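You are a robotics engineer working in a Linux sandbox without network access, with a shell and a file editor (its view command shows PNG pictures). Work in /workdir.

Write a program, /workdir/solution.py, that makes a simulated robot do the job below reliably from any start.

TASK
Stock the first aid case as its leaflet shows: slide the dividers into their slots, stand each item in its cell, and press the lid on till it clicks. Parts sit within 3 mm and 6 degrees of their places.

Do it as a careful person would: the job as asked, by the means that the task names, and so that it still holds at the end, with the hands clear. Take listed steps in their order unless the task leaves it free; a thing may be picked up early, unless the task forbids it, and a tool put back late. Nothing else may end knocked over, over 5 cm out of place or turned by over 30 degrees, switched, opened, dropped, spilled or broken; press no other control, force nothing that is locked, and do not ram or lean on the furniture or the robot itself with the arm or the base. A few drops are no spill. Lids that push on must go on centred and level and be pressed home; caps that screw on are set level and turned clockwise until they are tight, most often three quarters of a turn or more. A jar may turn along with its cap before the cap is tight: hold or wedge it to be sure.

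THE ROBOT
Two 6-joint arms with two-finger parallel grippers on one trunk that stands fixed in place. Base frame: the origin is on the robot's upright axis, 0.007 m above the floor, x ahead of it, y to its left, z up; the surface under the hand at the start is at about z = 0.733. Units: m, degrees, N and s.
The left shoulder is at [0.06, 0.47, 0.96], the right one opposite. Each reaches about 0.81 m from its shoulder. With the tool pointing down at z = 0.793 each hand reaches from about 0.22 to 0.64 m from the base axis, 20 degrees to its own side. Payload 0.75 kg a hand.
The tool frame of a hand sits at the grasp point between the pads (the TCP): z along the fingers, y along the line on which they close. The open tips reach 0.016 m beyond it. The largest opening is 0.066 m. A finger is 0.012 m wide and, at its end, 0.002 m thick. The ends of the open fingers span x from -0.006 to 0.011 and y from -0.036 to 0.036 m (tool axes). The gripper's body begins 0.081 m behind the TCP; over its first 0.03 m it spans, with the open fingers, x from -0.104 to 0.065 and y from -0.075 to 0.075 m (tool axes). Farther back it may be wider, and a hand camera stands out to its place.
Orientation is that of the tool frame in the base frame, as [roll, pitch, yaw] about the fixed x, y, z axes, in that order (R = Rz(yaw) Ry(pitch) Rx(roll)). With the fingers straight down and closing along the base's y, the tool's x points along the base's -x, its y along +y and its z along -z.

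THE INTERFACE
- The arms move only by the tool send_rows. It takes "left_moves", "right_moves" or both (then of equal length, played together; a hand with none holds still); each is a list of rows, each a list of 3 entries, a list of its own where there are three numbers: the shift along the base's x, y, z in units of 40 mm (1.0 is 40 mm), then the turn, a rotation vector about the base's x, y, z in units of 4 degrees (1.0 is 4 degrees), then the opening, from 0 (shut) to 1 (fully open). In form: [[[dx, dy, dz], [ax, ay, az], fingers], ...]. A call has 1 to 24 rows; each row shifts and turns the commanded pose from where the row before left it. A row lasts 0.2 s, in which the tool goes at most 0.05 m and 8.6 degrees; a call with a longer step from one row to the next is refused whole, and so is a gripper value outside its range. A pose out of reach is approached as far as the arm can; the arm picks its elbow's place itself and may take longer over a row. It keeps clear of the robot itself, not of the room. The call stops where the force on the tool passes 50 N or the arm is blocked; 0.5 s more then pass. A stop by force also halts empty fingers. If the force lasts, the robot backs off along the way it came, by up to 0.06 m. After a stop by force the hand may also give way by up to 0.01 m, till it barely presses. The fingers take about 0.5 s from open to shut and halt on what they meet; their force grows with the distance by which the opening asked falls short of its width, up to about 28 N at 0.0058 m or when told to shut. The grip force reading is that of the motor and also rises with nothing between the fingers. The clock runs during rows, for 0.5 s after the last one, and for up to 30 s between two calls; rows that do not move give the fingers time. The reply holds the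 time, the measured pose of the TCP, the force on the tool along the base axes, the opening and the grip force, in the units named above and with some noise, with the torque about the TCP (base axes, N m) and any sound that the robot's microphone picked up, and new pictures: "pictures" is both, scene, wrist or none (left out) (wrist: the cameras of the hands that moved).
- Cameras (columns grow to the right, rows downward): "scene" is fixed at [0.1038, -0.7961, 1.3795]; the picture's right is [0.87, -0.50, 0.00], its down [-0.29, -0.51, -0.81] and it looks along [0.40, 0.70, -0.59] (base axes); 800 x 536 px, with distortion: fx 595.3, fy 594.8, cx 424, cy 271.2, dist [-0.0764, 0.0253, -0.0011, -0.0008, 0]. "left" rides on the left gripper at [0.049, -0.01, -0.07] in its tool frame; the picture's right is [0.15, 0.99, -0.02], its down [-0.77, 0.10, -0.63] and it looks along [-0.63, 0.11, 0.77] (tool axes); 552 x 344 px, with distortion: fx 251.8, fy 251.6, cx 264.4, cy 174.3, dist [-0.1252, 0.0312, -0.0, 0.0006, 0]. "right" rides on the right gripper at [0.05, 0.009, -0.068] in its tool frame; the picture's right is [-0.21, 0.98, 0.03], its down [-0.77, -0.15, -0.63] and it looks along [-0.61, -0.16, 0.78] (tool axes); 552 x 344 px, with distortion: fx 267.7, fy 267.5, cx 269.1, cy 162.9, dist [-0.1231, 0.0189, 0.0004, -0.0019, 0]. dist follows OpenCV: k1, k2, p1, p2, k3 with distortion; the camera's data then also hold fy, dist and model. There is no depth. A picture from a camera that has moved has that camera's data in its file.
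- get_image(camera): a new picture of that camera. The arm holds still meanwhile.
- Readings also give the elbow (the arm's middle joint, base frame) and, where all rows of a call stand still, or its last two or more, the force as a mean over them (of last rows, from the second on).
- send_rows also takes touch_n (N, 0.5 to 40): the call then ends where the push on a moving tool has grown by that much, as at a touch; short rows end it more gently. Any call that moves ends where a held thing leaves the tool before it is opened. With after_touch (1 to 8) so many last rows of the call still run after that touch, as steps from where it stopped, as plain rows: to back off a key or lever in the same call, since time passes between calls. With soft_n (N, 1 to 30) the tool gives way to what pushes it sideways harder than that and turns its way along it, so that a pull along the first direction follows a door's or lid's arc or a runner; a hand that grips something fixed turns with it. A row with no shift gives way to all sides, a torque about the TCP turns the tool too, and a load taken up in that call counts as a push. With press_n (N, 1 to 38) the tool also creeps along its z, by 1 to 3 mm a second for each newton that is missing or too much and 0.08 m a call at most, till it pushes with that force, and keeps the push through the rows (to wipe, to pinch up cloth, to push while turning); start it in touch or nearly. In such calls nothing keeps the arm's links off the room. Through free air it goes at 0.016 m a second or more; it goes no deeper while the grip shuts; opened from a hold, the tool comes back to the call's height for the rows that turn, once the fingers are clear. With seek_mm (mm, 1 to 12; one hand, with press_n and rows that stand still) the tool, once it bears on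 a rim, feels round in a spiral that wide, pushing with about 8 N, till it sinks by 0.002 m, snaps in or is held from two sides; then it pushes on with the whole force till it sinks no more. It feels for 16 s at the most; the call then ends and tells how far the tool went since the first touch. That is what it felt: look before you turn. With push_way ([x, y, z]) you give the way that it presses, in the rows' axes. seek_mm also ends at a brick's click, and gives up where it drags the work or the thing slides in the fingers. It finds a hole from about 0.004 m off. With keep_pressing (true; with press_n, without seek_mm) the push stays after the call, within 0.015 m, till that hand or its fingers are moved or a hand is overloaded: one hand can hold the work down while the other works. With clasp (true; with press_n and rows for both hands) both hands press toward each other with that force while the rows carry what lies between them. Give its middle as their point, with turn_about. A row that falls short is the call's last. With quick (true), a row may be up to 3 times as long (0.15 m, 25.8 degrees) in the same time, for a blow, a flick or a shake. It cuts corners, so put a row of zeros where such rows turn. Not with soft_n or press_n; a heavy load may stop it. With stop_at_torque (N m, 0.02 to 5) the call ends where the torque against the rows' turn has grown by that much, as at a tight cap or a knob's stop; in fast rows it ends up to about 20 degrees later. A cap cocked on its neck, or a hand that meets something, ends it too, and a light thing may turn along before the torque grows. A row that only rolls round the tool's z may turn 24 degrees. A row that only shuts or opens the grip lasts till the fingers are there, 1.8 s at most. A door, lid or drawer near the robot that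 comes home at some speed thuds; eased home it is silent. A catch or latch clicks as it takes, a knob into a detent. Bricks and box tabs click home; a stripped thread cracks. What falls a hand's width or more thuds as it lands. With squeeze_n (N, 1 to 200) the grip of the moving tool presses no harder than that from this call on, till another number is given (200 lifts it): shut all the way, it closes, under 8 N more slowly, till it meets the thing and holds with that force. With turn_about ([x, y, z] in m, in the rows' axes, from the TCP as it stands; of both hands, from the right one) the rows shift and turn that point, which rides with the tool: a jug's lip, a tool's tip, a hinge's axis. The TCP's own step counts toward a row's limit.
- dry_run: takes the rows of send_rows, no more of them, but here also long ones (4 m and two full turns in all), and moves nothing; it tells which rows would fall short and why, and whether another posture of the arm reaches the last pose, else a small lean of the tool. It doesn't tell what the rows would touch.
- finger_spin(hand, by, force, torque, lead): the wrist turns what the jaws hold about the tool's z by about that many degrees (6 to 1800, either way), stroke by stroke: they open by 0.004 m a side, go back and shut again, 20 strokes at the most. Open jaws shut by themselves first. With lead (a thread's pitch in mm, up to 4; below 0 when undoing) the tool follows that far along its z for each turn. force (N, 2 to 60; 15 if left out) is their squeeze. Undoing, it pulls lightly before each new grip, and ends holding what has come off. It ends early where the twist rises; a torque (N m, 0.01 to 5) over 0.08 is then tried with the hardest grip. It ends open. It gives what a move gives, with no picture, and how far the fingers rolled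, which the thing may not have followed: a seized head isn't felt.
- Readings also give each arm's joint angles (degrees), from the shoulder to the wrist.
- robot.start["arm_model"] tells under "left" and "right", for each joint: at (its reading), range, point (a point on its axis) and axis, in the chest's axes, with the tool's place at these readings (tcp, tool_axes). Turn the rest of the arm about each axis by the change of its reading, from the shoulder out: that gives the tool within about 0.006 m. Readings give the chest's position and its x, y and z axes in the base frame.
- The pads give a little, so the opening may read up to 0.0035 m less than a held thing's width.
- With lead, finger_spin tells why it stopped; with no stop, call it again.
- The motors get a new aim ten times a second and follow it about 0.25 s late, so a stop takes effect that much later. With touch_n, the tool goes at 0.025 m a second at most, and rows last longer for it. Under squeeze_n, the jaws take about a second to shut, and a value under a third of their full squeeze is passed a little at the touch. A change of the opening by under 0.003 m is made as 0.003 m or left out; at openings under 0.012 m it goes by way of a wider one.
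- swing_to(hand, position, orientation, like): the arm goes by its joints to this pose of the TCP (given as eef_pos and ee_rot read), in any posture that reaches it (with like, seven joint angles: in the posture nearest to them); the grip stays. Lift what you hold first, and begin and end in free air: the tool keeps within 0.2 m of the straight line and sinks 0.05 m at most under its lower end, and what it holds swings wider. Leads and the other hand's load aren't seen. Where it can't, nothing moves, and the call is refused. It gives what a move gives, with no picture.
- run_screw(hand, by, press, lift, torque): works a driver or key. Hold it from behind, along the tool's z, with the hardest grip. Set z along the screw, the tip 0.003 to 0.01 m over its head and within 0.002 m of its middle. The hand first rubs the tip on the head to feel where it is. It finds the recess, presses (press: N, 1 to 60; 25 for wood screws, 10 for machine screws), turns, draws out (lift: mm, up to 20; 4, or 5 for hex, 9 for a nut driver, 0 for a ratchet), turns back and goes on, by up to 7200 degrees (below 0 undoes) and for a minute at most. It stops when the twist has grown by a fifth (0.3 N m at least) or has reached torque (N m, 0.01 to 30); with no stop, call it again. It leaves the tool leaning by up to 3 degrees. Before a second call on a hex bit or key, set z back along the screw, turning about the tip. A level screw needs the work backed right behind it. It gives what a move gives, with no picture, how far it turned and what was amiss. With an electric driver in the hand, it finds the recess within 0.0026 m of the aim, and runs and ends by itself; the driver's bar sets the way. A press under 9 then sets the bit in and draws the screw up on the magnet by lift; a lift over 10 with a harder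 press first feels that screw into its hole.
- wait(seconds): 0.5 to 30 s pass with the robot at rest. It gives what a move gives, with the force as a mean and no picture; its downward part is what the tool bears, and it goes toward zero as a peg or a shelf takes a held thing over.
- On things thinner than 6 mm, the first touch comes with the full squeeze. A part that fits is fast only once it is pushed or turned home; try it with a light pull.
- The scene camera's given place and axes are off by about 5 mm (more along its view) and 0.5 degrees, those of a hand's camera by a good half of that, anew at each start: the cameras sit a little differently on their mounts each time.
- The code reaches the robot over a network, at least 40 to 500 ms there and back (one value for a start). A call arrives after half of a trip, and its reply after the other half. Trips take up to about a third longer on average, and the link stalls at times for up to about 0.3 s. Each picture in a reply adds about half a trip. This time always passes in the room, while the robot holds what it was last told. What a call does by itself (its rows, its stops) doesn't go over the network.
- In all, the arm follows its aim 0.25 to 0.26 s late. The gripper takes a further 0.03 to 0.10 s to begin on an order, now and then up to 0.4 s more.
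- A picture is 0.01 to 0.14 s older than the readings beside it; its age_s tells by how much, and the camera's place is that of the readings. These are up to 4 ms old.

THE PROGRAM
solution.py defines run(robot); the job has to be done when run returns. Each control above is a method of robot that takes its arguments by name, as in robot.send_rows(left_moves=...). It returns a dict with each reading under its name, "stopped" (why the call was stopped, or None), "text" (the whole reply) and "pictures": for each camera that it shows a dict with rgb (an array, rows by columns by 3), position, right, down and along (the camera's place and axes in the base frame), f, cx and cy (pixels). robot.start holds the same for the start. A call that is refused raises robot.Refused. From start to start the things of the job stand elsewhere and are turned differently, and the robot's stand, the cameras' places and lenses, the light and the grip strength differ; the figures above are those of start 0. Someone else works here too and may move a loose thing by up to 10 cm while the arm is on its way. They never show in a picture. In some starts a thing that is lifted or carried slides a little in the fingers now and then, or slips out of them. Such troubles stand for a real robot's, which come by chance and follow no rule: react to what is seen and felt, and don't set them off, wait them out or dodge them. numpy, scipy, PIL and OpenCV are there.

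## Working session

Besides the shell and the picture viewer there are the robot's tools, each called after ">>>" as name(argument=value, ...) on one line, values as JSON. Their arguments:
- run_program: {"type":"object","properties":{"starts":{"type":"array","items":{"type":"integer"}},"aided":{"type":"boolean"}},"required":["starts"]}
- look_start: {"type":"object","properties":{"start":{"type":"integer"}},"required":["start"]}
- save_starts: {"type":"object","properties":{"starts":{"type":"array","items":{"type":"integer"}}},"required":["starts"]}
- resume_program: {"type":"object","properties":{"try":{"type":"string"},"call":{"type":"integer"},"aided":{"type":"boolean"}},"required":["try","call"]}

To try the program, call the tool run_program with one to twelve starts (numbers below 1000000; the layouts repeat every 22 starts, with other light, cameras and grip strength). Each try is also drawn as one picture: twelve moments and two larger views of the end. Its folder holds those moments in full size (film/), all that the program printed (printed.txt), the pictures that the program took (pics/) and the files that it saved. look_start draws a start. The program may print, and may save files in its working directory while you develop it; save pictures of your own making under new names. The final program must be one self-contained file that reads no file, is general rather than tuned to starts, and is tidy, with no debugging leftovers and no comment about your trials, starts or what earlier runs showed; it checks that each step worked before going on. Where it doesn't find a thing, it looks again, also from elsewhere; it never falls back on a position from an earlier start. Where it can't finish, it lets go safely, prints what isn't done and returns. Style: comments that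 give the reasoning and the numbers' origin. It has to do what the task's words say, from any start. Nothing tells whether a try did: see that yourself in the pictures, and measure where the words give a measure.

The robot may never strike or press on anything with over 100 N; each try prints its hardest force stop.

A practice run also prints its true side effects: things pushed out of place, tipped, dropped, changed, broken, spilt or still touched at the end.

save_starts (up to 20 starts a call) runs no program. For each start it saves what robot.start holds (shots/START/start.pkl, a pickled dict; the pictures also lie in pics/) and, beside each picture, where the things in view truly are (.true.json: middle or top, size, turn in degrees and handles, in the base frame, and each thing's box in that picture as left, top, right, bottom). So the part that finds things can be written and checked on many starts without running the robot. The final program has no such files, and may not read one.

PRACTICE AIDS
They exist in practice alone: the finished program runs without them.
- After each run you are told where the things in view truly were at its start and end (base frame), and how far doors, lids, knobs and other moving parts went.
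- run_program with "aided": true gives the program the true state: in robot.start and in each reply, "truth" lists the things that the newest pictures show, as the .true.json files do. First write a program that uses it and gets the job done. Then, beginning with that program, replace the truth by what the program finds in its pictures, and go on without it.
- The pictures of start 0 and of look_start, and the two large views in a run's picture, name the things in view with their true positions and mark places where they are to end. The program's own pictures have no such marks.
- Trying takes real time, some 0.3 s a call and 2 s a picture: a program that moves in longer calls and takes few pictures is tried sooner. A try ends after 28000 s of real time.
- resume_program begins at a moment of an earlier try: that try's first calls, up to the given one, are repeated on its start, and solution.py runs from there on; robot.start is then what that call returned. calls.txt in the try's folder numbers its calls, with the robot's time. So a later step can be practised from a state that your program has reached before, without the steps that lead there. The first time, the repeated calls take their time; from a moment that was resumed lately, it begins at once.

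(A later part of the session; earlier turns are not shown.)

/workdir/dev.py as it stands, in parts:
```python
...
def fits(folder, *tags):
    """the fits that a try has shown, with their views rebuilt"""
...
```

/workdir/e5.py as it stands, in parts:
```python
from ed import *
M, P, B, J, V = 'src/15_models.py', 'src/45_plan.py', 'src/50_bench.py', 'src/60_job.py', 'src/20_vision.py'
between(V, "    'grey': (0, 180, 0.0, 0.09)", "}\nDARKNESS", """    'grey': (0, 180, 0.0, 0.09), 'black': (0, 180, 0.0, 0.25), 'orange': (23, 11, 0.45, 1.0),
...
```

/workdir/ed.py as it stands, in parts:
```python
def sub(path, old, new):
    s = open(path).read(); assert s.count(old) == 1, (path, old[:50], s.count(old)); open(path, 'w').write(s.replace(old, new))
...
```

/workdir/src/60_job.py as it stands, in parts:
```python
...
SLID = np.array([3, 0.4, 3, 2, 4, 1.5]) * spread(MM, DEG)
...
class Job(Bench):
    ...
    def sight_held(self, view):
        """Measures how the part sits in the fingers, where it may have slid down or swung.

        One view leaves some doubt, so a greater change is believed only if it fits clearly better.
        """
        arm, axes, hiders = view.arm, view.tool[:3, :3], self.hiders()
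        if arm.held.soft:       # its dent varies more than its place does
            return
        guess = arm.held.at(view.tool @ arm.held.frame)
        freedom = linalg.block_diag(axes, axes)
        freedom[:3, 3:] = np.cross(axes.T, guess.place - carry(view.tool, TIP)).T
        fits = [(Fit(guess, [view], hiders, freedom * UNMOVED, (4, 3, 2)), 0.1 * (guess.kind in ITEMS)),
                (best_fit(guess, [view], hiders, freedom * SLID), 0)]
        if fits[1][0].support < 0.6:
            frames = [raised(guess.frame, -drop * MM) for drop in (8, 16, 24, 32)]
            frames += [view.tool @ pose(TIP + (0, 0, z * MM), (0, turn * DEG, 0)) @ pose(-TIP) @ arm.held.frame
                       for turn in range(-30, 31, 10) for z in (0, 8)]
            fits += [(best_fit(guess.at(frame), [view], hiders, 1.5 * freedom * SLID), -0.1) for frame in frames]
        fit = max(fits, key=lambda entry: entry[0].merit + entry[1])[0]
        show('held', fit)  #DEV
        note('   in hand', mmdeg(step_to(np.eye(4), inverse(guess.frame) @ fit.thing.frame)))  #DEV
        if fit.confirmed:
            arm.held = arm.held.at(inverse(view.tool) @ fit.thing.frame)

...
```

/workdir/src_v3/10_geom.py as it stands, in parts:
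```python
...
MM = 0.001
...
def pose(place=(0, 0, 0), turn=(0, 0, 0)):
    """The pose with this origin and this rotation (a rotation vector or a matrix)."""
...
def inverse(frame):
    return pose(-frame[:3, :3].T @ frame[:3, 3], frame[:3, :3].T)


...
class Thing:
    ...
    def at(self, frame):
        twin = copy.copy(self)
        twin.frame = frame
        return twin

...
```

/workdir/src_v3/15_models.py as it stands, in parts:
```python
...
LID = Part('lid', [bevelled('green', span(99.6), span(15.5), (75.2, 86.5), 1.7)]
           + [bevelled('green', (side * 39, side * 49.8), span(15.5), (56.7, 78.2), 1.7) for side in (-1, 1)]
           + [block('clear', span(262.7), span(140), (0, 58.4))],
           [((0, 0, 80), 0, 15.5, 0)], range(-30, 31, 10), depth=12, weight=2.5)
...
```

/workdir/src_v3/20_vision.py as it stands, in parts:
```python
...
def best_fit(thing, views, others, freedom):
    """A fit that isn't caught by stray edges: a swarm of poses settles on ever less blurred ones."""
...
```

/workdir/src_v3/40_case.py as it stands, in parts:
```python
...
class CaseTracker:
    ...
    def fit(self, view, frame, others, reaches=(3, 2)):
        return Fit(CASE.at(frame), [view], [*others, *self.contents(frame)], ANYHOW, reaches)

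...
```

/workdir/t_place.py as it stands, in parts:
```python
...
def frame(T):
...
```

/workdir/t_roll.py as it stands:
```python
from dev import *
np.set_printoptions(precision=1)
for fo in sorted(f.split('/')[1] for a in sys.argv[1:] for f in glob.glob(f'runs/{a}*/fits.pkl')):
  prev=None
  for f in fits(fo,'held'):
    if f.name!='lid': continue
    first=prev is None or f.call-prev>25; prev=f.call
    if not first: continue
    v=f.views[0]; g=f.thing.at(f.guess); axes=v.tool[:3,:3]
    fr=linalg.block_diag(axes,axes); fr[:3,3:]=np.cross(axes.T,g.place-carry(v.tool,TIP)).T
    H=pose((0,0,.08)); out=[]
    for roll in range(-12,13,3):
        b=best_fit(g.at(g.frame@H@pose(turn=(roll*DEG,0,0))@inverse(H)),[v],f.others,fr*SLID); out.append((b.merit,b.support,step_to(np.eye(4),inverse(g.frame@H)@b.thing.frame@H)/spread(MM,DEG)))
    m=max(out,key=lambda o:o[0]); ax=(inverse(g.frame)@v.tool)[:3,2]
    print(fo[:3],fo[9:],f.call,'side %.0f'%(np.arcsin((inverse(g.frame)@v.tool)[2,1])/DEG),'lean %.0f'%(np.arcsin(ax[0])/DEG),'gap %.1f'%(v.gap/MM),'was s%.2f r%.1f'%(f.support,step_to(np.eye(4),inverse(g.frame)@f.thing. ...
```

```bash
cd /workdir && cat src/15_models.py src/45_plan.py; grep -n CHECKPOINT runs/056_start30[12]/printed.txt | tail -12
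```

```text
# ----------------------------------------------------------------------------
# The hand and the kit. Sizes are in mm, as measured on them with the hands' cameras.
# Each part's origin is in the middle of its foot.
# ----------------------------------------------------------------------------

DOWN = np.diag([-1.0, 1.0, -1.0])       # fingers down, the hand's camera toward the robot
TIP = np.array([3.5, 0, 16]) * MM       # the middle of the fingers' ends, in the tool's frame
# The gripper's rail, motor and spare bracket, each with some 4 mm added for safety.
HAND = (block('hidden', span(76), span(158), (-115, -77)), block('hidden', span(68), span(76), (-230, -115)),
        block('hidden', (-108, -34), span(52), (-144, -86)))
CAMERA = (block('hidden', span(28), span(26), (-24, 2)),)      # in its own frame
DECK = Thing('deck', [block('hidden', (0, 180), span(1400), (0, 835))], np.eye(4))      # that the arms stand on


def hand_pose(place, heading, lean=0.0, sideways=0.0):
    """The tool pointing down, its tip swung by `lean` toward `heading`; it closes across that."""
    turn = pose(turn=(0, 0, heading)) @ pose(turn=(sideways, 0, 0)) @ pose(turn=(0, -lean, 0))
    return pose(place, turn[:3, :3] @ DOWN)


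def lean_of(tools):
    return np.arctan2(-tools[..., 2, 0], -tools[..., 2, 2])


@functools.lru_cache(maxsize=None)
def make_fingers(gap):
    """In the tool's frame. The fingers are wedges, and only their tips close on each other."""
    wedge = [(x, y, 16) for x in (-1.3, 8.4) for y in (0, 2.2)]
    wedge += [(x, y, -40) for x in (-21.1, 19.9) for y in (5.4, 25.8)]
    root = [(x, y, -40) for x in (-21.1, 21) for y in (5.4, 26)]
    root += [(x, y, z) for x in (-27, 29) for y in (6, 29) for z in (-47, -81)]
    return Thing('fingers', [Solid(colour, [(x, side * (gap / 2 + y), z) for x, y, z in corners])
                             for side in (-1, 1) for colour, corners in (('finger', wedge), ('hidden', root))])


PLAY = 11 * MM      # by which the fingers are wider apart than what they go round


class Part(Thing):
    """A thing to be handled, with all poses of the tool (`grips`, in its frame) that can hold it.

    A hold is the place that the fingers' ends pass by `depth`, the hand's heading (degrees), the
    width there, and how much less it is liked than the best. The hand may lean in each, also
    `sideways`. `turns` are the rotations that leave the part looking the same, and `falls` the
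    axes about which it can topple. It is held with `squeeze` newtons at most, and weighs about `weight`.
    """

    def __init__(self, name, solids, holds, sideways=(0,), depth=0, turns=2, falls='', squeeze=200, weight=0.3):
        super().__init__(name, solids)
        self.kind = self.squeezed = self
        self.squeeze, self.weight = squeeze, weight
        self.give = 0.0         # by how much it is narrower in the fingers
        self.turns = np.array([upright(0, 0, 0, 2 * np.pi * k / turns) for k in range(turns)])
        self.rests = [np.eye(4)]
        for axis in falls:
            turn = pose(turn=np.eye(3)['xy'.index(axis)] * 90 * DEG)
            corners = carry(turn, self.corners)
            self.rests.append(pose(-corners.min(0) - np.ptp(corners, axis=0) * [0.5, 0.5, 0]) @ turn)
        ways = np.array([(*place, *rest, lean, side) for place, *rest in holds
                         for lean in range(-140, 141, 5) for side in sideways])
        self.grips = np.array([hand_pose(way[:3] * MM, *way[[3, 6, 7]] * DEG) for way in ways])
        self.grips = self.grips @ pose(depth * MM * UP - TIP)
        self.widths, self.drawbacks = ways[:, 4] * MM, ways[:, 5]
        # Fingers that lean sideways need more room on their way down.
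        self.openings = self.widths + PLAY + 3 * depth * MM * np.abs(ways[:, 7] * DEG)
        self.plain = (ways[:, 5] == 0) & np.isin(ways[:, 6], (0, 15, 25, 35, 40, 45, 50)) & (ways[:, 7] % 10 == 0)

    @property
    def soft(self):
        return self.kind.give > 0

    @property
    def dented(self):
        return self.solids is not self.kind.solids


PITCH, UNITS = 25, 10           # each row of the case is ten units long, with slots between them
ROW = 35.1                      # from the spine's middle to a row's
FLOOR, RIM = 6, 36              # heights in the case
FAR, NEAR = 1, -1               # the rows; the near one lies along the wall with the label


def make_case():
    """x runs to the right and y away from the label; grey ribs with chamfers form the slots."""
    length, width = 249.6, 128.2    # inside
    solids = [block('white', span(length), span(width), (2.6, FLOOR))]
    holds = [((side * 128.3, y, 21), 90, 7, 1.5) for side in (-1, 1) for y in (-45, -25, 25)]       # end walls
    for k in range(UNITS):
        left, right = (k - UNITS / 2) * PITCH + np.array([1.85, PITCH - 1.85])
        profile = [(x, z) for x in (left, right) for z in (FLOOR, RIM - 3)]
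        profile += [(left + 1.6, RIM), (right - 1.6, RIM)]
        for ys in (span(20), (width / 2 - 4.4, width / 2), (-width / 2, 4.4 - width / 2)):
            solids.append(Solid('rib', [(x, y, z) for y in ys for x, z in profile]))
        if k:
            solids.append(block('white', (left - 5.3, left + 1.6), span(12.2), (FLOOR, RIM)))
        holds.append((((left + right) / 2, 0, 18), 0, 20, abs(k - 4.5) / 4))                    # spine
    for side in (-1, 1):
        for out, zs in ((np.array([0, 2.5]), (2.6, RIM)), (np.array([2.5, 7]), (26.6, 27.2))):  # wall, flange
            solids.append(block('white', span(length + 2 * out[1]), side * (width / 2 + out), zs))
            solids.append(block('white', side * (length / 2 + out), span(width + 2 * out[0]), zs))
    return Part('case', solids, holds)


def carton(name, colour, length, height):
    """Held above the case's rim and its own middle, gently enough for card; a thin one also by its faces."""
    holds = [((0, 0, 37), 0, 43.6, 0), ((0, 0, height - 12), 0, 43.6, 0.4)]
    holds += [((0, 0, 49), 90, length, 0.6)] * (length < 20)
    solids = [block(shade, span(length), span(43.6), np.multiply(zs, height))
              for shade, zs in ((colour, (0.3, 1)), ('label', (0.1, 0.3)), (colour, (0, 0.1)))]
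    return Part(name, solids, holds, (-15, -7, 0, 7, 15), falls='xy', squeeze=5)


def round_item(name, colour, width, band, top, *cap, squeeze=7):
    """The label has a white `band` between these heights; `top` gives the body's upper rings."""
    solids = [drum(colour, (width, band[1]), *top), drum('label', (width, band[0]), (width, band[1])),
              drum(colour, (width - 8 * bool(cap), 0), (width - 3 * bool(cap), band[0])), *cap]
    holds = [((0, 0, 37), 0, width, 0), ((0, 0, 43), 0, width, 0.4)]
    return Part(name, solids, holds, turns=24, falls='y', squeeze=squeeze)


def make_bandage():
    """The roll is so soft that even the lightest grip leaves it dented, with an oval top to go by."""
    roll = round_item('elastic bandage', 'beige', 41.6, (20.3, 34.8), [(41.6, 55)], squeeze=1.1)
    ends = drum('beige', (30, 42), (30, 54)).corners / MM
    top = np.r_[ends - (5.3, 0, 0), ends + (5.3, 0, 0)]
    foot = np.r_[top[top[:, 2] < 43], drum('beige', (41.6, 0), (41.6, 10)).corners / MM]
    roll.give, roll.squeezed = 19 * MM, copy.copy(roll)
    Thing.__init__(roll.squeezed, roll.name, [Solid('beige', top), Solid('hidden', foot)])
    roll.squeezed.turns = DIVIDER.turns
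    return roll


def make_tray(xs, ys):
    return Thing('tray', [block('white', xs, ys, (6, 8))])


CASE = make_case()
DIVIDER = Part('divider', [block('orange', span(2.9), span(57), (0, 28.6)),
                           block('orange', span(2.9), span(25.4), (28.6, 43.7))],
               [((0, 0, 30), 90, 2.9, 0), ((0, 0, 36), 90, 2.9, 0.4), ((0, 0, 37), 0, 25.4, 4)],
               falls='y', weight=0.05)
ITEMS = [
    carton('exam glove box', 'purple', 65.6, 62),
    carton('gauze pad box', 'green', 65.6, 58),
    carton('bandage strip box', 'red', 16.7, 66),
    carton('alcohol wipe box', 'yellow', 16.7, 60),
    round_item('burn gel jar', 'pink', 42.3, (6, 14), [(42.3, 40), (41, 42)], drum('pink', (41.8, 42), (41.8, 55.7))),
    round_item('cotton ball jar', 'grey', 42.3, (6, 14), [(42.3, 41), (41, 43)],
               drum('grey', (41.8, 43), (41.8, 55.7))),
    make_bandage(),
    round_item('cold spray can', 'teal', 40, (6.5, 16.8), [(40, 49), (37, 53)], drum('teal', (38, 53), (38, 72.2))),
    round_item('eye wash bottle', 'blue', 39.6, (5.5, 15.6), [(39.6, 45.6), (33.6, 50.2)],
               drum('blue', (25.6, 50.2), (25.6, 67.9))),
    round_item('iodine bottle', 'brown', 38.6, (6.1, 16.3), [(38.6, 46.8), (34, 52.6)],
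               drum('black', (23.7, 52.6), (23.7, 69.9))),
]
LID = Part('lid', [bevelled('green', span(99.6), span(15.5), (75.2, 86.5), 1.7)]
           + [bevelled('green', (side * 39, side * 49.8), span(15.5), (56.7, 78.2), 1.7) for side in (-1, 1)]
           + [block('clear', span(262.7), span(140), (0, 58.4))],
           [((0, 0, 80), 0, 15.5, 0)], range(-30, 31, 10), depth=12, weight=2.5)
LID.sign = Thing('lid', LID.solids[:3])
LID_SEAT = pose((0, 0, 27 * MM))     # on the case's flange
TRAY_FLOOR = 4 * MM
TRAYS = {'left': make_tray(span(284), span(254)), 'right': make_tray(span(290), span(318))}     # roughly

SHEET = pose(turn=(60 * DEG, 0, 0))     # the leaflet leans back; y runs up the sheet
PANEL = SHEET @ pose((134.5 * MM, 64.3 * MM, 0))     # its drawing of the stocked case from above
PANEL_SCALE = 0.464
LEAFLET = Thing('leaflet', [Solid(colour, carry(SHEET, list(itertools.product(*sides)))) for colour, *sides in (
    ('white', span(421.4), (0, 301), (-1, 0)), ('rib', (73.3, 195.8), (31.4, 97.2), (0, 0.1)))])
LEAFLET.sign = Thing('leaflet', [block('white', span(421), (0, 24), (0, 6))])
# Till they have been seen, things may stand anywhere round the case, and the leaflet behind it.
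UNSEEN = Thing('unseen', [block('hidden', span(1400), span(700), (0, 95)),
                          Solid('hidden', [(x, y, z) for x in span(560) for y, z in ((100, 0), (250, 270), (400, 0))])])
# The items' colours in print, over the mean red, green and blue of the whole drawing.
INKS = {'purple': (1.14, 0.99, 1.31), 'green': (0.92, 1.20, 0.96), 'red': (1.26, 0.76, 0.69),
        'yellow': (1.33, 1.25, 0.70), 'pink': (1.36, 1.05, 1.21), 'grey': (0.99, 1.00, 1.04),
        'beige': (0.94, 0.88, 0.78), 'teal': (0.61, 1.09, 1.14), 'blue': (0.62, 0.82, 1.14),
        'brown': (0.77, 0.70, 0.67)}


# ----------------------------------------------------------------------------
# Planning: what the hand would touch, how to hold a part, and where to put the case
# ----------------------------------------------------------------------------

class Terrain:
    """The heights of all that stands on the table. The hand comes from above, so that is enough."""

    CORNER, CELLS = np.array([0.0, -0.85]), (640, 1130)
    MARGINS = GRID * np.array([1, 2, 4, 8, 16])

    def __init__(self, ground, things):
        heights = np.full(self.CELLS, ground, np.float32)
        for window, tops in map(self.patch, things):
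            heights[window] = np.maximum(heights[window], tops)
        self.bare, self.levels = heights <= np.float32(ground), []
        for growth in np.diff(self.MARGINS, prepend=0):
            disc = cv2.getStructuringElement(cv2.MORPH_ELLIPSE, (2 * round(growth / GRID) + 1,) * 2)
            heights = cv2.dilate(heights, disc) + np.float32(growth)
            self.levels.append(heights.ravel())

    @classmethod
    def cells(cls, points):
        return np.clip(((points[..., :2] - cls.CORNER) / GRID + 0.5).astype(int), 0, np.subtract(cls.CELLS, 1))

    @classmethod
    @functools.lru_cache(maxsize=64)
    def patch(cls, thing):
        cells = cls.cells(carry(thing.frame, thing.corners))
        window = tuple(map(slice, cells.min(0), cells.max(0) + 1))
        places = np.moveaxis(np.mgrid[window], 0, -1) * GRID + cls.CORNER - thing.place[:2]
        rays = unit(np.dstack([places, np.full(places.shape[:2], -1000)]).reshape(-1, 3))
        eye = thing.place + 1000 * UP
        return window, (eye[2] - cast([thing], eye, rays)[0]).reshape(places.shape[:2])

    def distances(self):
        return (ndimage.distance_transform_edt(self.bare) - ndimage.distance_transform_edt(~self.bare)) * GRID

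    def room(self, frames, points):
        """For each frame, how far these points of it are from all things, as seen from above."""
        cells = self.cells(points @ frames[:, :2, :3].swapaxes(1, 2) + frames[:, None, :2, 3])
        return self.distances[cells[..., 0], cells[..., 1]].min(1)

    def clearance(self, frames, points):
        """For each frame, the widest of the margins by which all these points of it stay clear."""
        frames = np.reshape(frames, (-1, 4, 4)).astype(np.float32)
        moved = (points.astype(np.float32) @ frames[:, :3, :3].swapaxes(1, 2) + frames[:, None, :3, 3]).reshape(-1, 3)
        cells, near = self.cells(moved) @ [self.CELLS[1], 1], np.arange(len(moved))
        out = np.full(len(frames), self.MARGINS[-1])
        for heights, less in zip(self.levels[::-1], [*self.MARGINS[-2::-1], 0]):
            near = near[moved[near, 2] < heights[cells[near]]]
            out[near // len(points)] = less
        return out


def strain(arm, weight, tools):
    """How hard it is on the shoulder to hold this weight in each pose of the tool."""
    return weight * (np.maximum(arm.chain.lever(tools) - EASY_LEVER, 0) / 0.07) ** 2


def effort(arm, part, tools):
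    """How awkward it is to hold the part in each pose of the tool; infinite out of reach.

    Upright holds are the surest, and what has been tried in vain is shunned.
    """
    lean, sideways = lean_of(tools), np.arcsin(np.clip(tools[..., 2, 1], -1, 1))
    out = np.full(lean.shape, np.inf)
    fair = (np.abs(lean) < 53 * DEG) & (np.abs(sideways) < 35 * DEG)
    if fair.any():
        tools = tools[fair]
        slack, roll = arm.chain.slack(tools), arm.chain.angles(tools)[:, 5]
        costs = np.exp(-np.abs(slack) / (6 * DEG)) + 0.3 * (roll / np.pi) ** 2 + strain(arm, part.weight, tools)
        for tried in arm.tried:
            costs += 1.5 * np.exp(-np.sum(((tools - tried) / [0.4, 0.4, 0.4, 0.05]) ** 2, (1, 2)))
        out[fair] = np.where(slack > 0, costs, np.inf)
    return out + (lean / (40 * DEG)) ** 2 + (sideways / (20 * DEG)) ** 2


def grip_costs(arm, part, frame, terrain):
    """For each turn of the part at this pose and each grip, how awkward or cramped that is for the hand."""
    flat = np.ptp(carry(frame, part.corners)[:, 2]) < 10 * MM       # the fingers may then touch the ground
    tools = (raised(frame, 10 * MM * flat) @ part.turns)[:, None] @ part.grips
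    costs = effort(arm, part, tools) + part.drawbacks / 2
    for opening in np.unique(part.openings):
        chosen = np.isfinite(costs) & (part.openings == opening)
        shut = part.widths[part.openings == opening].min() - part.kind.give
        with np.errstate(divide='ignore'):
            costs[chosen] += 2 * MM / terrain.clearance(tools[chosen], arm.skin(opening, shut))
    return costs


Move = collections.namedtuple('Move', 'cost arm thing origin grip width opening goal last')


def plan_move(arms, thing, goal, terrain, stops=()):
    """The first move on the thing's easiest way to the goal. It may be set down at stops to change the grip."""
    frames = [thing.frame, goal, *stops]
    costs = np.array([[grip_costs(arm, thing, frame, terrain) for arm in arms] for frame in frames])
    least = costs.min(2)
    totals, nexts = csgraph.dijkstra(np.array([(row + least).min((1, 2)) for row in least]) + 3,
                                     indices=1, return_predecessors=True)
    after = max(nexts[0], 1)
    arm, grip = np.unravel_index((least[0] + least[after]).argmin(), least.shape[1:])
    origin, goal = (frames[end] @ thing.turns[costs[end, arm, :, grip].argmin()] for end in (0, after))
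    return Move(totals[0], arms[arm], thing, origin, thing.grips[grip], thing.widths[grip],
                thing.openings[grip], goal, after == 1)


def free_places(table, trays, things, borders):
    """The roomiest level places, on the trays or between them."""
    rims, room = (Terrain(0, group).distances for group in (trays, things))
    places = np.moveaxis(np.indices(Terrain.CELLS), 0, -1) * GRID + Terrain.CORNER
    room = np.min([room, 1.5 * np.abs(rims), -1.5 * (places @ borders[:, :2].T + borders[:, 2]).max(2)], 0)
    room = np.minimum(room, 0.09) - 0.02 * places[..., 0]       # of equal ones, the nearest
    while room.max() > 0.04:
        cell = np.unravel_index(room.argmax(), room.shape)
        yield np.r_[places[cell], table + TRAY_FLOOR * (rims[cell] < 0)]
        room[np.linalg.norm(places - places[cell], axis=2) < 0.12] = 0


def part_way(origin, goals, share):
    """Upright poses that lie by this share on the way from the origin to each goal."""
    yaws = yaw_of(origin) + share * wrap(np.arctan2(goals[..., 1, 0], goals[..., 0, 0]) - yaw_of(origin))
    out = origin + share * (goals - origin)
    out[..., :3, :3] = Rotation.from_rotvec(yaws[..., None] * UP).as_matrix()
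    return out


FOOT = np.array([(x, y, 0) for x in np.linspace(-0.128, 0.128, 21) for y in np.linspace(-0.067, 0.067, 11)
                 if abs(x) > 0.127 or abs(y) > 0.066])      # points round the case's foot


def plan_station(case, tasks, terrain, borders):
    """Where to slide the case so that the tasks (arm, seated part) are easiest; None if it may stay.

    The shoulders are so far apart that the far slots are mostly out of the right arm's reach.
    """
    steps = np.arange(-0.24, 0.25, 0.012)
    frames = np.array([upright(*case.place, yaw_of(case.frame) + turn) for turn in np.arange(-30, 91, 6) * DEG])
    frames = frames[:, None].repeat(len(steps) ** 2, 1)
    frames[..., :2, 3] += list(itertools.product(steps, steps))
    frames = frames.reshape(-1, 4, 4)

    def overhang(points):
        moved = points @ frames[:, :2, :3].swapaxes(1, 2) + frames[:, None, :2, 3]
        return (moved @ borders[:, :2].T + borders[:, 2]).max((1, 2))

    frames = frames[overhang(np.zeros((1, 3))) < -0.035]       # its weight stays well over the table
    frames = frames[terrain.room(frames, FOOT) > 8 * MM]
    for share in np.arange(0.2, 1, 0.2):                        # a slide can bend so far round a corner
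        frames = frames[terrain.room(part_way(case.frame, frames, share), FOOT) > -25 * MM]
    costs = (12 * MM / terrain.room(frames, FOOT)) ** 2 + (np.maximum(overhang(FOOT), 0) / 0.05) ** 2
    costs += 2 * np.linalg.norm(frames[:, :3, 3] - case.place, axis=1)
    frames, costs = np.r_[[case.frame], frames], np.r_[-0.6, costs]     # a small gain isn't worth a move
    efforts = np.minimum([least_effort(frames, *task) for task in tasks], 20)
    costs += np.mean(efforts, 0) + np.max(efforts, 0)
    return frames[costs.argmin()] if costs.argmin() else None


def plan_slide(origin, goal, terrain):
    """Poses of the case, some 20 mm or 8 degrees apart, that lead to the goal along the middle of gaps."""
    count = np.ceil(max(np.linalg.norm(step_to(origin, goal).reshape(2, 3), axis=1) / (0.02, 8 * DEG)))
    shifts = np.array([pose((x * MM, y * MM, 0)) for x in range(-14, 15, 2) for y in range(-14, 15, 2)])
    way = [origin]
    for left in np.arange(count, 1, -1):
        frames = shifts @ part_way(way[-1], goal, 1 / left)
        costs = np.exp(-terrain.room(frames, FOOT) / (6 * MM)) + np.sum((shifts[:, :3, 3] / 0.02) ** 2, 1)
        way.append(frames[costs.argmin()])
    return way[1:] + [goal]


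def easiest(costs, arms, thing, goal):
    """The move to this very pose that has the least of the costs (for each arm, turn and grip)."""
    arm, turn, grip = np.unravel_index(np.argmin(costs), np.shape(costs))
    return Move(np.min(costs), arms[arm], thing, thing.frame @ thing.turns[turn], thing.grips[grip],
                thing.widths[grip], thing.openings[grip], goal @ thing.turns[turn], True)


def plan_haul(arms, case, way, terrain):
    """The move that takes the case along the whole way most easily."""
    return easiest([grip_costs(arm, case, case.frame, terrain)
                    + np.max([effort(arm, case, (frame @ case.turns)[:, None] @ case.grips) for frame in way], 0)
                    for arm in arms], arms, case, way[-1])


def plan_shift(arms, thing, goal, terrain):
    """The easiest move that turns the thing no more than it must."""
    return easiest([sum(grip_costs(arm, thing, end, terrain) for end in (thing.frame, goal)) for arm in arms],
                   arms, thing, goal)


def least_effort(frames, arm, part):
    """For each of these poses of the case, the effort of the easiest grip on the seated part."""
    tools = (part.frame @ part.turns[::len(part.turns) // 2, None] @ part.grips[part.plain]).reshape(-1, 4, 4)
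    return effort(arm, part, frames[:, None] @ tools).min(1)
```

```bash
cd /workdir && ls runs | tail -8; grep -n "CHECKPOINT" runs/056_start30[12]/log.txt | tail -22; timeout 550 python3 t_roll.py 056 2>&1 | tail -20
```

```text
054_start199
055_start176
056_start160
056_start300
056_start301
056_start302
056_start303
056_start304
runs/056_start302/log.txt:58: 27 CHECKPOINT 19 cpu 46
runs/056_start302/log.txt:120: 66 CHECKPOINT 18 cpu 53
runs/056_start302/log.txt:152: 87 CHECKPOINT 17 cpu 55
runs/056_start302/log.txt:186:113 CHECKPOINT 16 cpu 57
runs/056_start302/log.txt:222:141 CHECKPOINT 15 cpu 59
runs/056_start302/log.txt:257:167 CHECKPOINT 14 cpu 61
runs/056_start302/log.txt:290:191 CHECKPOINT 13 cpu 63
runs/056_start302/log.txt:321:211 CHECKPOINT 12 cpu 65
runs/056_start302/log.txt:352:231 CHECKPOINT 11 cpu 67
runs/056_start302/log.txt:411:269 CHECKPOINT 10 cpu 76
runs/056_start302/log.txt:448:289 CHECKPOINT 9 cpu 78
runs/056_start302/log.txt:485:309 CHECKPOINT 8 cpu 82
runs/056_start302/log.txt:520:327 CHECKPOINT 7 cpu 85
runs/056_start302/log.txt:556:346 CHECKPOINT 6 cpu 87
runs/056_start302/log.txt:591:364 CHECKPOINT 5 cpu 90
runs/056_start302/log.txt:627:383 CHECKPOINT 4 cpu 95
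runs/056_start302/log.txt:665:405 CHECKPOINT 3 cpu 98
runs/056_start302/log.txt:700:423 CHECKPOINT 2 cpu 101
runs/056_start302/log.txt:735:441 CHECKPOINT 1 cpu 104
runs/056_start302/log.txt:895:465 CHECKPOINT 2 cpu 112
runs/056_start302/log.txt:921:488 CHECKPOINT 1 cpu 114
runs/056_start302/log.txt:995:494 CHECKPOINT 1 cpu 117
056 160 455 side -10 lean -15 gap 16.1 was s0.76 r0.1 best m0.47 s0.76 [ 0.2 -0.5  0.1  0.1  0.3 -0.2]
056 300 487 side -10 lean -15 gap 15.8 was s0.87 r-0.4 best m0.52 s0.87 [-0.4 -0.4  0.1 -0.4 -0.  -0.4]
056 301 449 side 20 lean -15 gap 15.5 was s0.58 r2.8 best m0.67 s0.87 [-0.2 -0.2  1.9 11.8 -0.1  1.3]
056 301 539 side -20 lean 15 gap 14.4 was s0.47 r-3.0 best m0.54 s0.79 [ -1.7   0.6   2.6 -10.9  -0.5  -1.4]
056 302 456 side -20 lean -10 gap 14.4 was s0.55 r-0.1 best m0.48 s0.77 [  0.3   0.3   1.6 -10.5   0.1  -0.6]
056 302 515 side 10 lean -35 gap 15.4 was s0.66 r0.6 best m0.74 s0.87 [ 0.5  0.4 -0.5  5.8  5.3  1.4]
056 303 484 side 0 lean 25 gap 15.2 was s0.84 r-0.0 best m0.58 s0.84 [ 0.5 -0.1 -0.2 -0.  -0.2 -0.1]
056 304 507 side -20 lean 15 gap 17.3 was s0.79 r-1.0 best m0.54 s0.79 [-0.2 -0.   0.3 -1.  -0.1  0.2]
```

```bash
cd /workdir && cp -r src src_v4 && python3 - <<'E'
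from ed import sub
sub('src/60_job.py', """        if fits[1][0].support < 0.6:
""", """        if guess.kind is LID:       # gripped askew, its handle may roll toward the pads
            bar, askew = pose((0, 0, 80 * MM)), np.arcsin(arm.held.frame[1, 2])
            frames = [guess.frame @ bar @ pose(turn=(share * askew, 0, 0)) @ inverse(bar) for share in (0.25, 0.5, 0.75)]
            fits += [(best_fit(guess.at(frame), [view], hiders, freedom * SLID), -0.03) for frame in frames]
        if max(fit.support for fit, _ in fits[1:]) < 0.6:
""")
E
cat t_lever.py; cat dev.py; sed -n 1,328p src/30_arm.py
```

```text
"""t_lever.py RUNS: lever at the lid's placement against the dips seen"""
import sys, glob, re, pickle, numpy as np
import solution as S
rows=[]
for pat in sys.argv[1:]:
  for f in sorted(glob.glob(f'runs/{pat}*/log.txt')):
    L=[re.sub(r'\s+',' ',l.strip()).replace('[ ','[') for l in open(f)]
    idx=[i for i,l in enumerate(L) if re.match(r'\d+ take lid',l)]
    if not idx: continue
    try: st,R=pickle.load(open(f.replace('log.txt','replies.pkl'),'rb'))
    except Exception: continue
    if st['t']>.5: continue
    for i in idx:
        side=L[i].split()[3]; ch=S.Chain(st,side)
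        feels=[]
        for l in L[i+1:]:
            if 'CHECKPOINT' in l: break
            if ' fit near' in l: feels=[]; near=int(l.split()[0])
            m=re.match(r'(\d+) feel \[(.*)\]',l)
            if m: feels.append((int(m[1]),float(m[2].split()[2])))
        if not feels: continue
        r=R[feels[0][0]-1][2]
        T=S.pose(r[side+'_eef_pos'],S.Rotation.from_euler('xyz',r[side+'_ee_rot'],degrees=True).as_matrix())
        F=max(np.linalg.norm(R[c-1][2][side+'_force']) for c,_ in feels)
        rows.append((ch.lever(T),f.split('/')[1],side[0],np.round(ch.angles(T)/S.DEG).astype(int)[[1,2,4]],[z for _,z in feels],round(F)))
for r in sorted(rows,key=lambda r:r[0]): print('%.3f'%r[0],*r[1:])
import glob,time,pickle,sys
for _f in sorted(glob.glob('/workdir/src/*.py')): exec(compile(open(_f).read(),_f,'exec'))
from data import survey
from mont import mont
np.set_printoptions(precision=2,suppress=True,linewidth=200)
def draw(view,things,others=(),scale=1,col=(0,0,255)):
    im=cv2.resize(view.raw[...,::-1].copy(),None,fx=scale,fy=scale,interpolation=cv2.INTER_CUBIC)
    for t in things:
        o=Outline(view,t,[x for x in list(things)+list(others) if x is not t])
        if o.count:
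            for u in o.pixels: cv2.circle(im,tuple(np.round((u+.5)*scale-.5).astype(int).tolist()),int(scale>2),col,-1)
    return im
def camframe(p): return pose(p['position'],Rotation.from_matrix(np.array([p['right'],p['down'],p['along']]).T).as_matrix())
def load(n):
    st,log,tr=survey(n); c=pickle.load(open(f'/workdir/cal/{n}.pkl','rb'))
    class R: start=st
    arms={h:Arm(R,h) for h in ('left','right')}; V=[]
    for k,a in enumerate(arms.values()): a.zeros,a.mount,a.white=c['zeros'][k],c['mount'][k],c['white'][k]
    for l in log:
        a=arms[l['h']]; a.read(l['r']); v=a.view(); v.tag=l['tag']; V.append(v)
    return V,c,tr,arms
def shape_terms(o,thing,variants,h):
    """pixels per unit of each parameter"""
    P=carry(inverse(thing.frame),o.points); A,B=thing.edge_ends[:,0],thing.edge_ends[:,1]
    t=np.clip(((P[:,None]-A)*(B-A)).sum(2)/((B-A)**2).sum(1),0,1); k=np.linalg.norm(A+t[...,None]*(B-A)-P[:,None],axis=2).argmin(1); t=t[np.arange(len(P)),k]
    idx=[];off=0
    for so in thing.solids:
        idx.append(off+np.abs(so.edge_ends[:,:,None]-so.corners).sum(3).argmin(2)); off+=len(so.corners)
    idx=np.concatenate(idx)[k]; out=[]
    for w in variants:
        d=(w.corners-thing.corners)/h; out.append((((d[idx[:,0]]*(1-t[:,None])+d[idx[:,1]]*t[:,None])@thing.frame[:3,:3].T)*o.terms[:,:3]).sum(1))
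    return np.array(out).T
def fit_shape(maker,p,inst,rounds=(4,3,2,2),fixed=(),prior=3.):
    """inst: list of [frame,views,others,freedom]; last fitted frames are returned"""
    keys=[k for k in p if k not in fixed]; p=dict(p); cur=[i[0] for i in inst]; am=[np.zeros(i[3].shape[1]) for i in inst]
    for R in rounds:
        th=maker(**p); var=[maker(**{**p,k:p[k]+.05}) for k in keys]; N=np.eye(len(keys))/prior**2; b=np.zeros(len(keys)); sup=[]; back=[]
        for j,(F,views,others,fr) in enumerate(inst):
            t=th.at(nudged(F,fr@am[j])); os=[o for v in views if (o:=Outline(v,t,others)).count]
            if not os: back.append(None); continue
            off,fo=map(np.concatenate,zip(*(o.search(R) for o in os))); A=np.concatenate([o.terms for o in os])@fr; S=np.concatenate([shape_terms(o,t,var,.05) for o in os])
            off=off+A@am[j]; x=am[j]
            for it in range(4):
                w=fo*4*min(1,40*len(os)/len(fo))/(1+((off-A@x)/(R*.3))**2); Ni=np.linalg.inv(A.T@(A*w[:,None])+np.eye(A.shape[1])); x=Ni@A.T@(w*off)
            C=S.T@(A*w[:,None]); N+=S.T@(S*w[:,None])-C@Ni@C.T; b+=S.T@(w*off)-C@x; sup.append((fo*np.exp(-((off-A@x)/1.2)**2)).mean()); back.append((x,Ni@C.T))
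        d=np.linalg.solve(N,b)
        for j,k in enumerate(back):
            if k: am[j]=k[0]-k[1]@d; cur[j]=nudged(inst[j][0],inst[j][3]@am[j])
        for k,x in zip(keys,d): p[k]=round(float(p[k]+x),2)
    print(len(sup),'support %.2f'%np.mean(sup),p,np.sqrt(np.diag(np.linalg.inv(N))))
    return p,cur
BYNAME = {t.name: t for t in [CASE, DIVIDER, LID, LEAFLET, *ITEMS, *TRAYS.values()]}
def fits(folder, *tags):
    """the fits that a try has shown, with their views rebuilt"""
    import types
    for f in pickle.load(open(f'/workdir/runs/{folder}/fits.pkl', 'rb')):
        if tags and f['tag'] not in tags: continue
        vs = []
        for d in f['views']:
            v = View.__new__(View); v.raw = cv2.imdecode(d['png'], 1); v.arm = types.SimpleNamespace(side=d['side'], white=d['white'], mount=d['mount'])
            v.gap, v.focal, v.centre, v.distortion = d['gap'], d['focal'], d['centre'], d['distortion']; v.refresh(d['tool']); vs.append(v)
        yield types.SimpleNamespace(**{**f, 'views': vs, 'thing': BYNAME[f['name']].at(f['frame']), 'others': [BYNAME[n].at(F) for n, F in f['others']], 'folder': folder})


# ----------------------------------------------------------------------------
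# The arms
# ----------------------------------------------------------------------------

# The ranges in the robot's arm model, a little less for the lead against friction; neither the elbow
# nor the wrist gets straight. Plans keep a reserve for corrections; the elbow's is 15 mm of reach.
JOINT_LIMITS = np.array([[-122, 122], [-60, 80.5], [10, 165], [-154, 154], [7, 123], [-169, 169]]) * DEG
RESERVE = np.array([2, 2.5, 17, 4, 4, 5]) * DEG
SOFTNESS = np.array([0.15, 0.2, 0.17, 0.3, 0.3, 0]) * DEG     # by how much a joint gives at least for each N m
EASY_LEVER = 0.51       # up to this the shoulder's motor bears the lid with ease


class Chain:
    """An arm's six joints, with all angles zero when it points straight up."""

    def __init__(self, start, side):
        model = start['arm_model'][side]
        shoulder, elbow, wrist = np.array(model['point'])[[1, 3, 5]]
        self.lengths = np.linalg.norm(np.diff([shoulder, elbow, wrist, model['tcp']], axis=0), axis=1)
        self.shoulder = shoulder + start['chest position']

    def forward(self, angles):
        """The tool's pose at these joint angles, and its Jacobian."""
        upper, fore, hand = self.lengths
        tool, points, axes = pose(self.shoulder), [], []
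        for angle, axis, length in zip(angles, (2, 1, 1, 2, 1, 2), (0, upper, fore, 0, hand, 0)):
            points.append(tool[:3, 3])
            axes.append(tool[:3, axis])
            tool = tool @ pose(turn=np.eye(3)[axis] * angle) @ pose((0, 0, length))
        return tool, np.c_[np.cross(axes, tool[:3, 3] - points), axes].T

    def wrist(self, tools):
        """The wrist's centre, from the shoulder."""
        return tools[..., :3, 3] - self.lengths[2] * tools[..., :3, 2] - self.shoulder

    def lever(self, tools):
        """How far out from the shoulder the hand's weight hangs."""
        return np.linalg.norm(tools[..., :2, :] @ [0, 0, -0.15, 1] - self.shoulder[:2], axis=-1)

    def angles(self, tools):
        """The joint angles, elbow up, for one pose of the tool or many."""
        upper, fore, _ = self.lengths
        x, y, z = np.moveaxis(self.wrist(tools), -1, 0)
        bend = np.arccos(np.clip((x * x + y * y + z * z - upper ** 2 - fore ** 2) / (2 * upper * fore), -1, 1))
        swing = np.arctan2(y, x)
        lift = np.arctan2(np.hypot(x, y), z) - np.arctan2(fore * np.sin(bend), upper + fore * np.cos(bend))
        forearm = Rotation.from_euler('ZY', np.stack([swing, lift + bend], -1).reshape(-1, 2))
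        rest = forearm.inv().as_matrix().reshape(tools[..., :3, :3].shape) @ tools[..., :3, :3]
        return np.stack([swing, lift, bend, np.arctan2(rest[..., 1, 2], rest[..., 0, 2]),
                         np.arccos(np.clip(rest[..., 2, 2], -1, 1)),
                         np.arctan2(rest[..., 2, 1], -rest[..., 2, 0])], -1)

    def slack(self, tools):
        """The angle that the most strained joint has to spare beyond its reserve."""
        angles = self.angles(tools)
        return (np.minimum(angles - JOINT_LIMITS[:, 0], JOINT_LIMITS[:, 1] - angles) - RESERVE).min(-1)

    def reaches(self, tool):
        angles = self.angles(tool)
        return np.all(angles == np.clip(angles, *JOINT_LIMITS.T))

    def within_reach(self, tool):
        """The pose drawn level toward the shoulder as far as the arm's length asks."""
        wrist = self.wrist(tool)
        reach = np.sqrt((self.lengths[:2].sum() * np.cos(JOINT_LIMITS[2, 0] / 2)) ** 2 - wrist[2] ** 2)
        return pose(wrist * [1, 1, 0] * min(0, reach / np.hypot(*wrist[:2]) - 1)) @ tool

    def line(self, origin, goal, pace):
        """Poses that take the tool along a straight line, eased at both ends.

        It turns as the joints would take it, so that none of them runs into its stop, and it never sinks fast.
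        """
        first, last = self.angles(origin), self.angles(goal)
        way = goal[:3, 3] - origin[:3, 3]
        steps = int(np.ceil(max(1, np.linalg.norm(way) / pace, -way[2] / 0.016, np.abs(last - first).max() / (8 * DEG),
                                np.linalg.norm(step_to(origin, goal)[3:]) / (200 * DEG * pace))))
        return [self.within_reach(pose(origin[:3, 3] + share * way,
                                       self.forward(first + share * (last - first))[0][:3, :3]))
                for share in np.cumsum([0.5] + [1] * (steps - 1) + [0.5]) / steps]


class Drive:
    """Sends an arm along poses, leading each joint by what friction and weight hold it back.

    That lag is learned from every free move, as the sum of: the offset between the robot's
    commanded pose and the one kept here (6), a dead band in each joint (6), a dead band that
    grows with the joint's load (6), a sag that does so (6), and what a held weight (1) adds to these.
    """

    def __init__(self, robot, side):
        self.robot, self.side, self.chain = robot, side, Chain(robot.start, side)
        self.heard = ''
        self.read(robot.start)
        self.command, self.opening, self.way = self.reading, OPEN, np.zeros(6)
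        self.lag = Estimate(
            np.r_[0, 0, -4 * MM, DEG * np.array([0, .7, 0, .12, .35, .22, .12, .1, .15,
                                                 0, .6, .4, 0, 0, 0, 0, 1.8, 1.6, 0, 0, 0]), 0],
            np.r_[[3 * MM] * 3, DEG * np.repeat([.5, .08, .3, .4], [3, 6, 6, 6]), 0])

    def read(self, reply):
        turn = Rotation.from_euler('xyz', reply[f'{self.side}_ee_rot'], degrees=True)
        self.reply, self.gap = reply, reply[f'{self.side}_finger_gap']
        self.reading = pose(reply[f'{self.side}_eef_pos'], turn.as_matrix())
        self.angles = self.chain.angles(self.reading)
        self.force = np.array(reply[f'{self.side}_force'])
        self.heard += str(reply.get('heard') or '')

    def lead(self, angles):
        """The command that brings the arm to these angles, and how it changes with the lag's numbers."""
        tool, jacobian = self.chain.forward(angles)
        lever = jacobian.T @ np.r_[UP, np.cross(-0.15 * tool[:3, 2], UP)]    # of the hand's weight
        laden = (lever + 0.27 * self.way * np.abs(lever)) * 0.45 * DEG       # for each newton
        joints = np.c_[np.diag(self.way), np.diag(self.way * np.abs(lever)), np.diag(lever), laden]
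        shift, turn, lags = np.split(self.lag.mean, [3, 6])
        return (pose(shift) @ self.chain.forward(angles + joints @ lags)[0] @ pose(turn=turn),
                np.c_[linalg.block_diag(np.eye(3), tool[:3, :3]), jacobian @ joints])

    def play(self, path, free=True, stride=0.048, **options):
        """Runs through these joint angles, by `stride` a row at most. False if it doesn't get through.

        A move that isn't `free` may meet something, so nothing is learned from it.
        """
        before = angles = self.angles
        steps = []
        for wanted in np.clip(np.reshape(path, (-1, 6)), *JOINT_LIMITS.T):
            self.way = np.clip(self.way + (wanted - angles) / (0.03 * DEG), -1, 1)
            angles = wanted
            command = self.lead(wanted)[0]
            step, self.command = step_to(self.command, command), command
            parts = 1 + int(max(np.linalg.norm(step[:3]) / stride, np.linalg.norm(step[3:]) / (8.3 * DEG)))
            steps += [step / parts] * parts
        # A last row at rest lets the arm arrive before the picture is taken.
        rows = [[(step[:3] / 0.04).tolist(), (step[3:] / (4 * DEG)).tolist(), self.opening / OPEN]
                for step in steps + [np.zeros(6)]]
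        pictures = options.pop('pictures', 'none')
        while rows:
            batch, rows = rows[:24], rows[24:]
            try:
                self.read(self.robot.send_rows(**{f'{self.side}_moves': batch}, **options,
                                               pictures='none' if rows else pictures))
            except self.robot.Refused as refusal:
                raise Stuck(f'the robot refused a move ({refusal})') from None
            if self.reply['stopped'] or 'out of reach' in self.reply['text']:
                note('SHORT', self.angles / DEG, self.reply['text'].partition('out of reach')[2][35:110])  #DEV
                self.rebase()
                return False
        if free:
            self.learn(moved=((self.angles - before) * self.way > 0.06 * DEG)
                       | (np.abs(self.angles - before) > 3 * DEG))
        return True

    def learn(self, moved):
        """Each call ends some 0.6 mm and 0.2 degrees off; a joint that stuck tells little."""
        command, terms = self.lead(self.angles)
        sticking = self.chain.forward(self.angles)[1] * np.where(moved, 0.1, [.15, .8, .4, .2, .2, .2]) * DEG
        noise = np.diag(spread(0.6 * MM, 0.2 * DEG) ** 2) + sticking @ sticking.T
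        miss = step_to(command, self.command)
        self.lag.loosen(slice(0, 6), spread(0.1 * MM, 0.02 * DEG))
        if self.lag.surprise(terms, miss, noise) > 9: note('LAG %.0f' % self.lag.surprise(terms, miss, noise), mmdeg(miss), self.angles / DEG)  #DEV
        if self.lag.surprise(terms, miss, noise) > 12:      # not friction: the commanded pose has jumped
            self.lag.loosen(slice(0, 6), spread(3 * MM, 0.7 * DEG))
        else:
            self.lag.update(terms, miss, noise)

    def bear(self, weight):
        """Expects a load of very roughly so many newtons from now on."""
        self.lag.covariance[-1] = self.lag.covariance[:, -1] = 0
        self.lag.mean[-1], self.lag.covariance[-1, -1] = weight, weight ** 2

    def rebase(self):
        """After a stop the robot's commanded pose is the measured one."""
        self.command = self.reading
        self.lag.loosen(slice(0, 6), spread(5 * MM, 1 * DEG))


class Arm(Drive):
    """An arm in true poses: its joints' zeros and its camera's mount are found from the pictures."""

    def __init__(self, robot, side):
        super().__init__(robot, side)
        self.sign = 1 if side == 'left' else -1
        self.zeros, self.white, self.mount = np.zeros(6), np.ones(3), None
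        self.held = None                        # the part in the fingers, in the tool's frame
        self.tried = []                         # poses in which it has tried to hold the present part
        self.ajar, self.clamp = OPEN, 0.0       # the fingers' gap before the last grip, and after it
        if robot.start['t'] > .5: return  #DEV
        self.view()

    def true_pose(self, angles):
        return self.chain.forward(angles + self.zeros)[0]

    @property
    def tool(self):
        return self.true_pose(self.angles)

    @property
    def home(self):
        """High and aside; what the hand holds stays upright."""
        return hand_pose((0.30, self.sign * 0.48, 1.05), 0, lean_of(self.tool) if self.held else -22 * DEG)

    def move(self, *goals, pace=0.035, **options):
        """Goes through the poses in straight lines, by `pace` a row. False if the robot stopped it."""
        legs = [self.chain.line(*ends, pace) for ends in zip((self.tool, *goals), goals)]
        moved = self.play(self.chain.angles(np.concatenate(legs)) - self.zeros, **options)
        if self.held and not moved:
            self.grip(self.held.squeeze)
        if self.held and self.gap < 0.5 * self.clamp:
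            name, self.held = self.held.name, None
            self.bear(0)
            raise Mishap(f'the {name} has slipped from the fingers')
        return moved

    def cross(self, *goals, **options):
        """A move through free air, where only a stalled shoulder should stop the arm."""
        if not self.move(*goals, **options):
            self.draw_in()
            raise Mishap(f'the {self.side} arm was stopped on its way')

    def miss(self, goal):
        """How far the fingers' ends are from where the pose has them: across, and upward."""
        x, y, z = carry(self.tool, TIP) - carry(goal, TIP)
        return np.array([np.hypot(x, y), z])

    def feel(self, goal, pace=0.008, **options):
        """A move that may meet something; the soft arm then stays behind, and the answer is False."""
        moved = self.move(goal, pace=pace, free=False, **options)
        note('      feel', mmdeg(step_to(goal, self.tool)))  #DEV
        return moved and np.all(self.miss(goal) < 6 * MM)

    def settle(self, goal, across, upward=3 * MM, free=True):
        """Where the arm has stopped too far off it takes new run-ups, since friction holds the joints."""
        for _ in range(4):
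            if np.all(np.abs(self.miss(goal)) < (across, upward)) or not self.chain.reaches(goal):
                break
            self.move(raised(goal, 8 * MM), goal, pace=0.008, free=free)
            note('      settle', mmdeg(step_to(goal, self.tool)))  #DEV

    def centre(self, goal, within):
        """Brings the fingers to rest on both sides of the pose, so that they won't push what they close on.

        The command jitters by half a mm from call to call, but friction holds a relaxed arm still.
        """
        for leeway in np.linspace(1, 2, 7):
            self.relax()
            note('      centre', mmdeg(step_to(goal, self.tool)), '%.1f' % (carry(inverse(goal) @ self.tool, TIP)[1] / MM))  #DEV
            if abs(carry(inverse(goal) @ self.tool, TIP)[1]) < leeway * within:
                break
            self.move(raised(goal, 8 * MM), goal, pace=0.008)

    def draw_in(self):
        """Far out, a heavy load can stall the shoulder. So the arm folds slowly, if need be wrist first."""
        for _ in range(5):
            before = self.angles
            if self.chain.lever(self.tool) < EASY_LEVER:
                return
            self.play(before + np.array([0, -7, 7, 0, 0, 0]) * DEG, free=False, stride=5 * MM)
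            note('   draw in', self.angles / DEG, self.force, '%.3f' % self.chain.lever(self.tool))  #DEV
            if self.angles[1] > before[1] - 3 * DEG:
                self.play(self.angles + np.array([0, 0, -4, 0, 12, 0]) * DEG, free=False, stride=5 * MM)

    def press(self, forces, until):
        """Pushes straight down with each of these forces in turn, till the condition holds."""
        angles, borne = self.angles.copy(), np.zeros(3)
        for force in forces:
            angles += SOFTNESS * (self.chain.forward(self.angles)[1][:3].T @ (borne - force * UP))
            if until() or not self.play(angles, free=False, stride=4 * MM):
                break
            borne = self.force * [0.6, 0.6, 1]      # sideways, much of the reading is friction
            note('   press', force, self.force, self.tool[:3, 3] / MM)  #DEV
        self.relax()

    def relax(self):
        """Takes off the push, so that the arm doesn't spring on when it lets go."""
        self.way = np.zeros(6)
        self.play(self.angles, free=False, stride=0.01)

    def grip(self, squeeze):
        """Under a light squeeze the fingers creep, so this waits till they stand."""
        self.ajar, self.opening, before = self.opening or self.ajar, 0.0, np.inf
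        while before - self.gap > 1.5 * MM:
            before = self.gap
            self.play([], free=False, squeeze_n=squeeze)

    def release(self):
        """Opens as far as before the grip."""
        if self.held: note('   weight %.2f' % self.lag.mean[-1])  #DEV
        self.held, self.opening = None, self.opening or self.ajar
        self.bear(0)
        self.play([], free=False)

    @property
    def clicked(self):
        return 'snap' in self.heard or 'click' in self.heard

    def skin(self, *gaps, load=True):
        """Points on the hand, on its fingers at each of these gaps, and on its load."""
        wedge, root = make_fingers(0).solids[2:]
        finger = np.r_[skin_of((wedge,), 3 * MM), skin_of((root,), 7 * MM)]
        points = [(finger + [0, gap / 2, 0]) * [1, side, 1] for gap in gaps for side in (-1, 1)]
        points += [skin_of(HAND, 12 * MM), carry(self.mount, skin_of(CAMERA, 6 * MM))]
        if self.held and load:
            points.append(carry(self.held.frame, skin_of(self.held.solids, 10 * MM)))
        return np.concatenate(points)

    def view(self):
        """The picture that came with the last reply."""
        picture = self.reply['pictures'][self.side]
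        if self.mount is None:
            axes = Rotation.from_matrix(np.transpose([picture[axis] for axis in ('right', 'down', 'along')]))
            self.mount = inverse(self.reading) @ pose(picture['position'], axes.as_matrix())
        self.last_view = View(self, picture)
        return self.last_view

    def find_mount(self, views):
        """Corrects the camera's given place, some mm off, by where it sees the open fingers."""
        for view in views:
            view.refresh(tool=np.eye(4))
        guesses = [views[0].fingers.at(pose((x * MM, 0, z * MM))) for x in (-2, 2) for z in (-3, 3)]
        freedom = np.diag(spread(5 * MM, 0.2 * DEG))
        fit = max((Fit(guess, views, (), freedom, (24, 24, 12, 6, 3, 2)) for guess in guesses),
                  key=lambda fit: fit.support)
        if fit.support > 0.7:
            self.mount = inverse(fit.thing.frame) @ self.mount
        for view in views:
            view.refresh()
        return fit.support > 0.7
```

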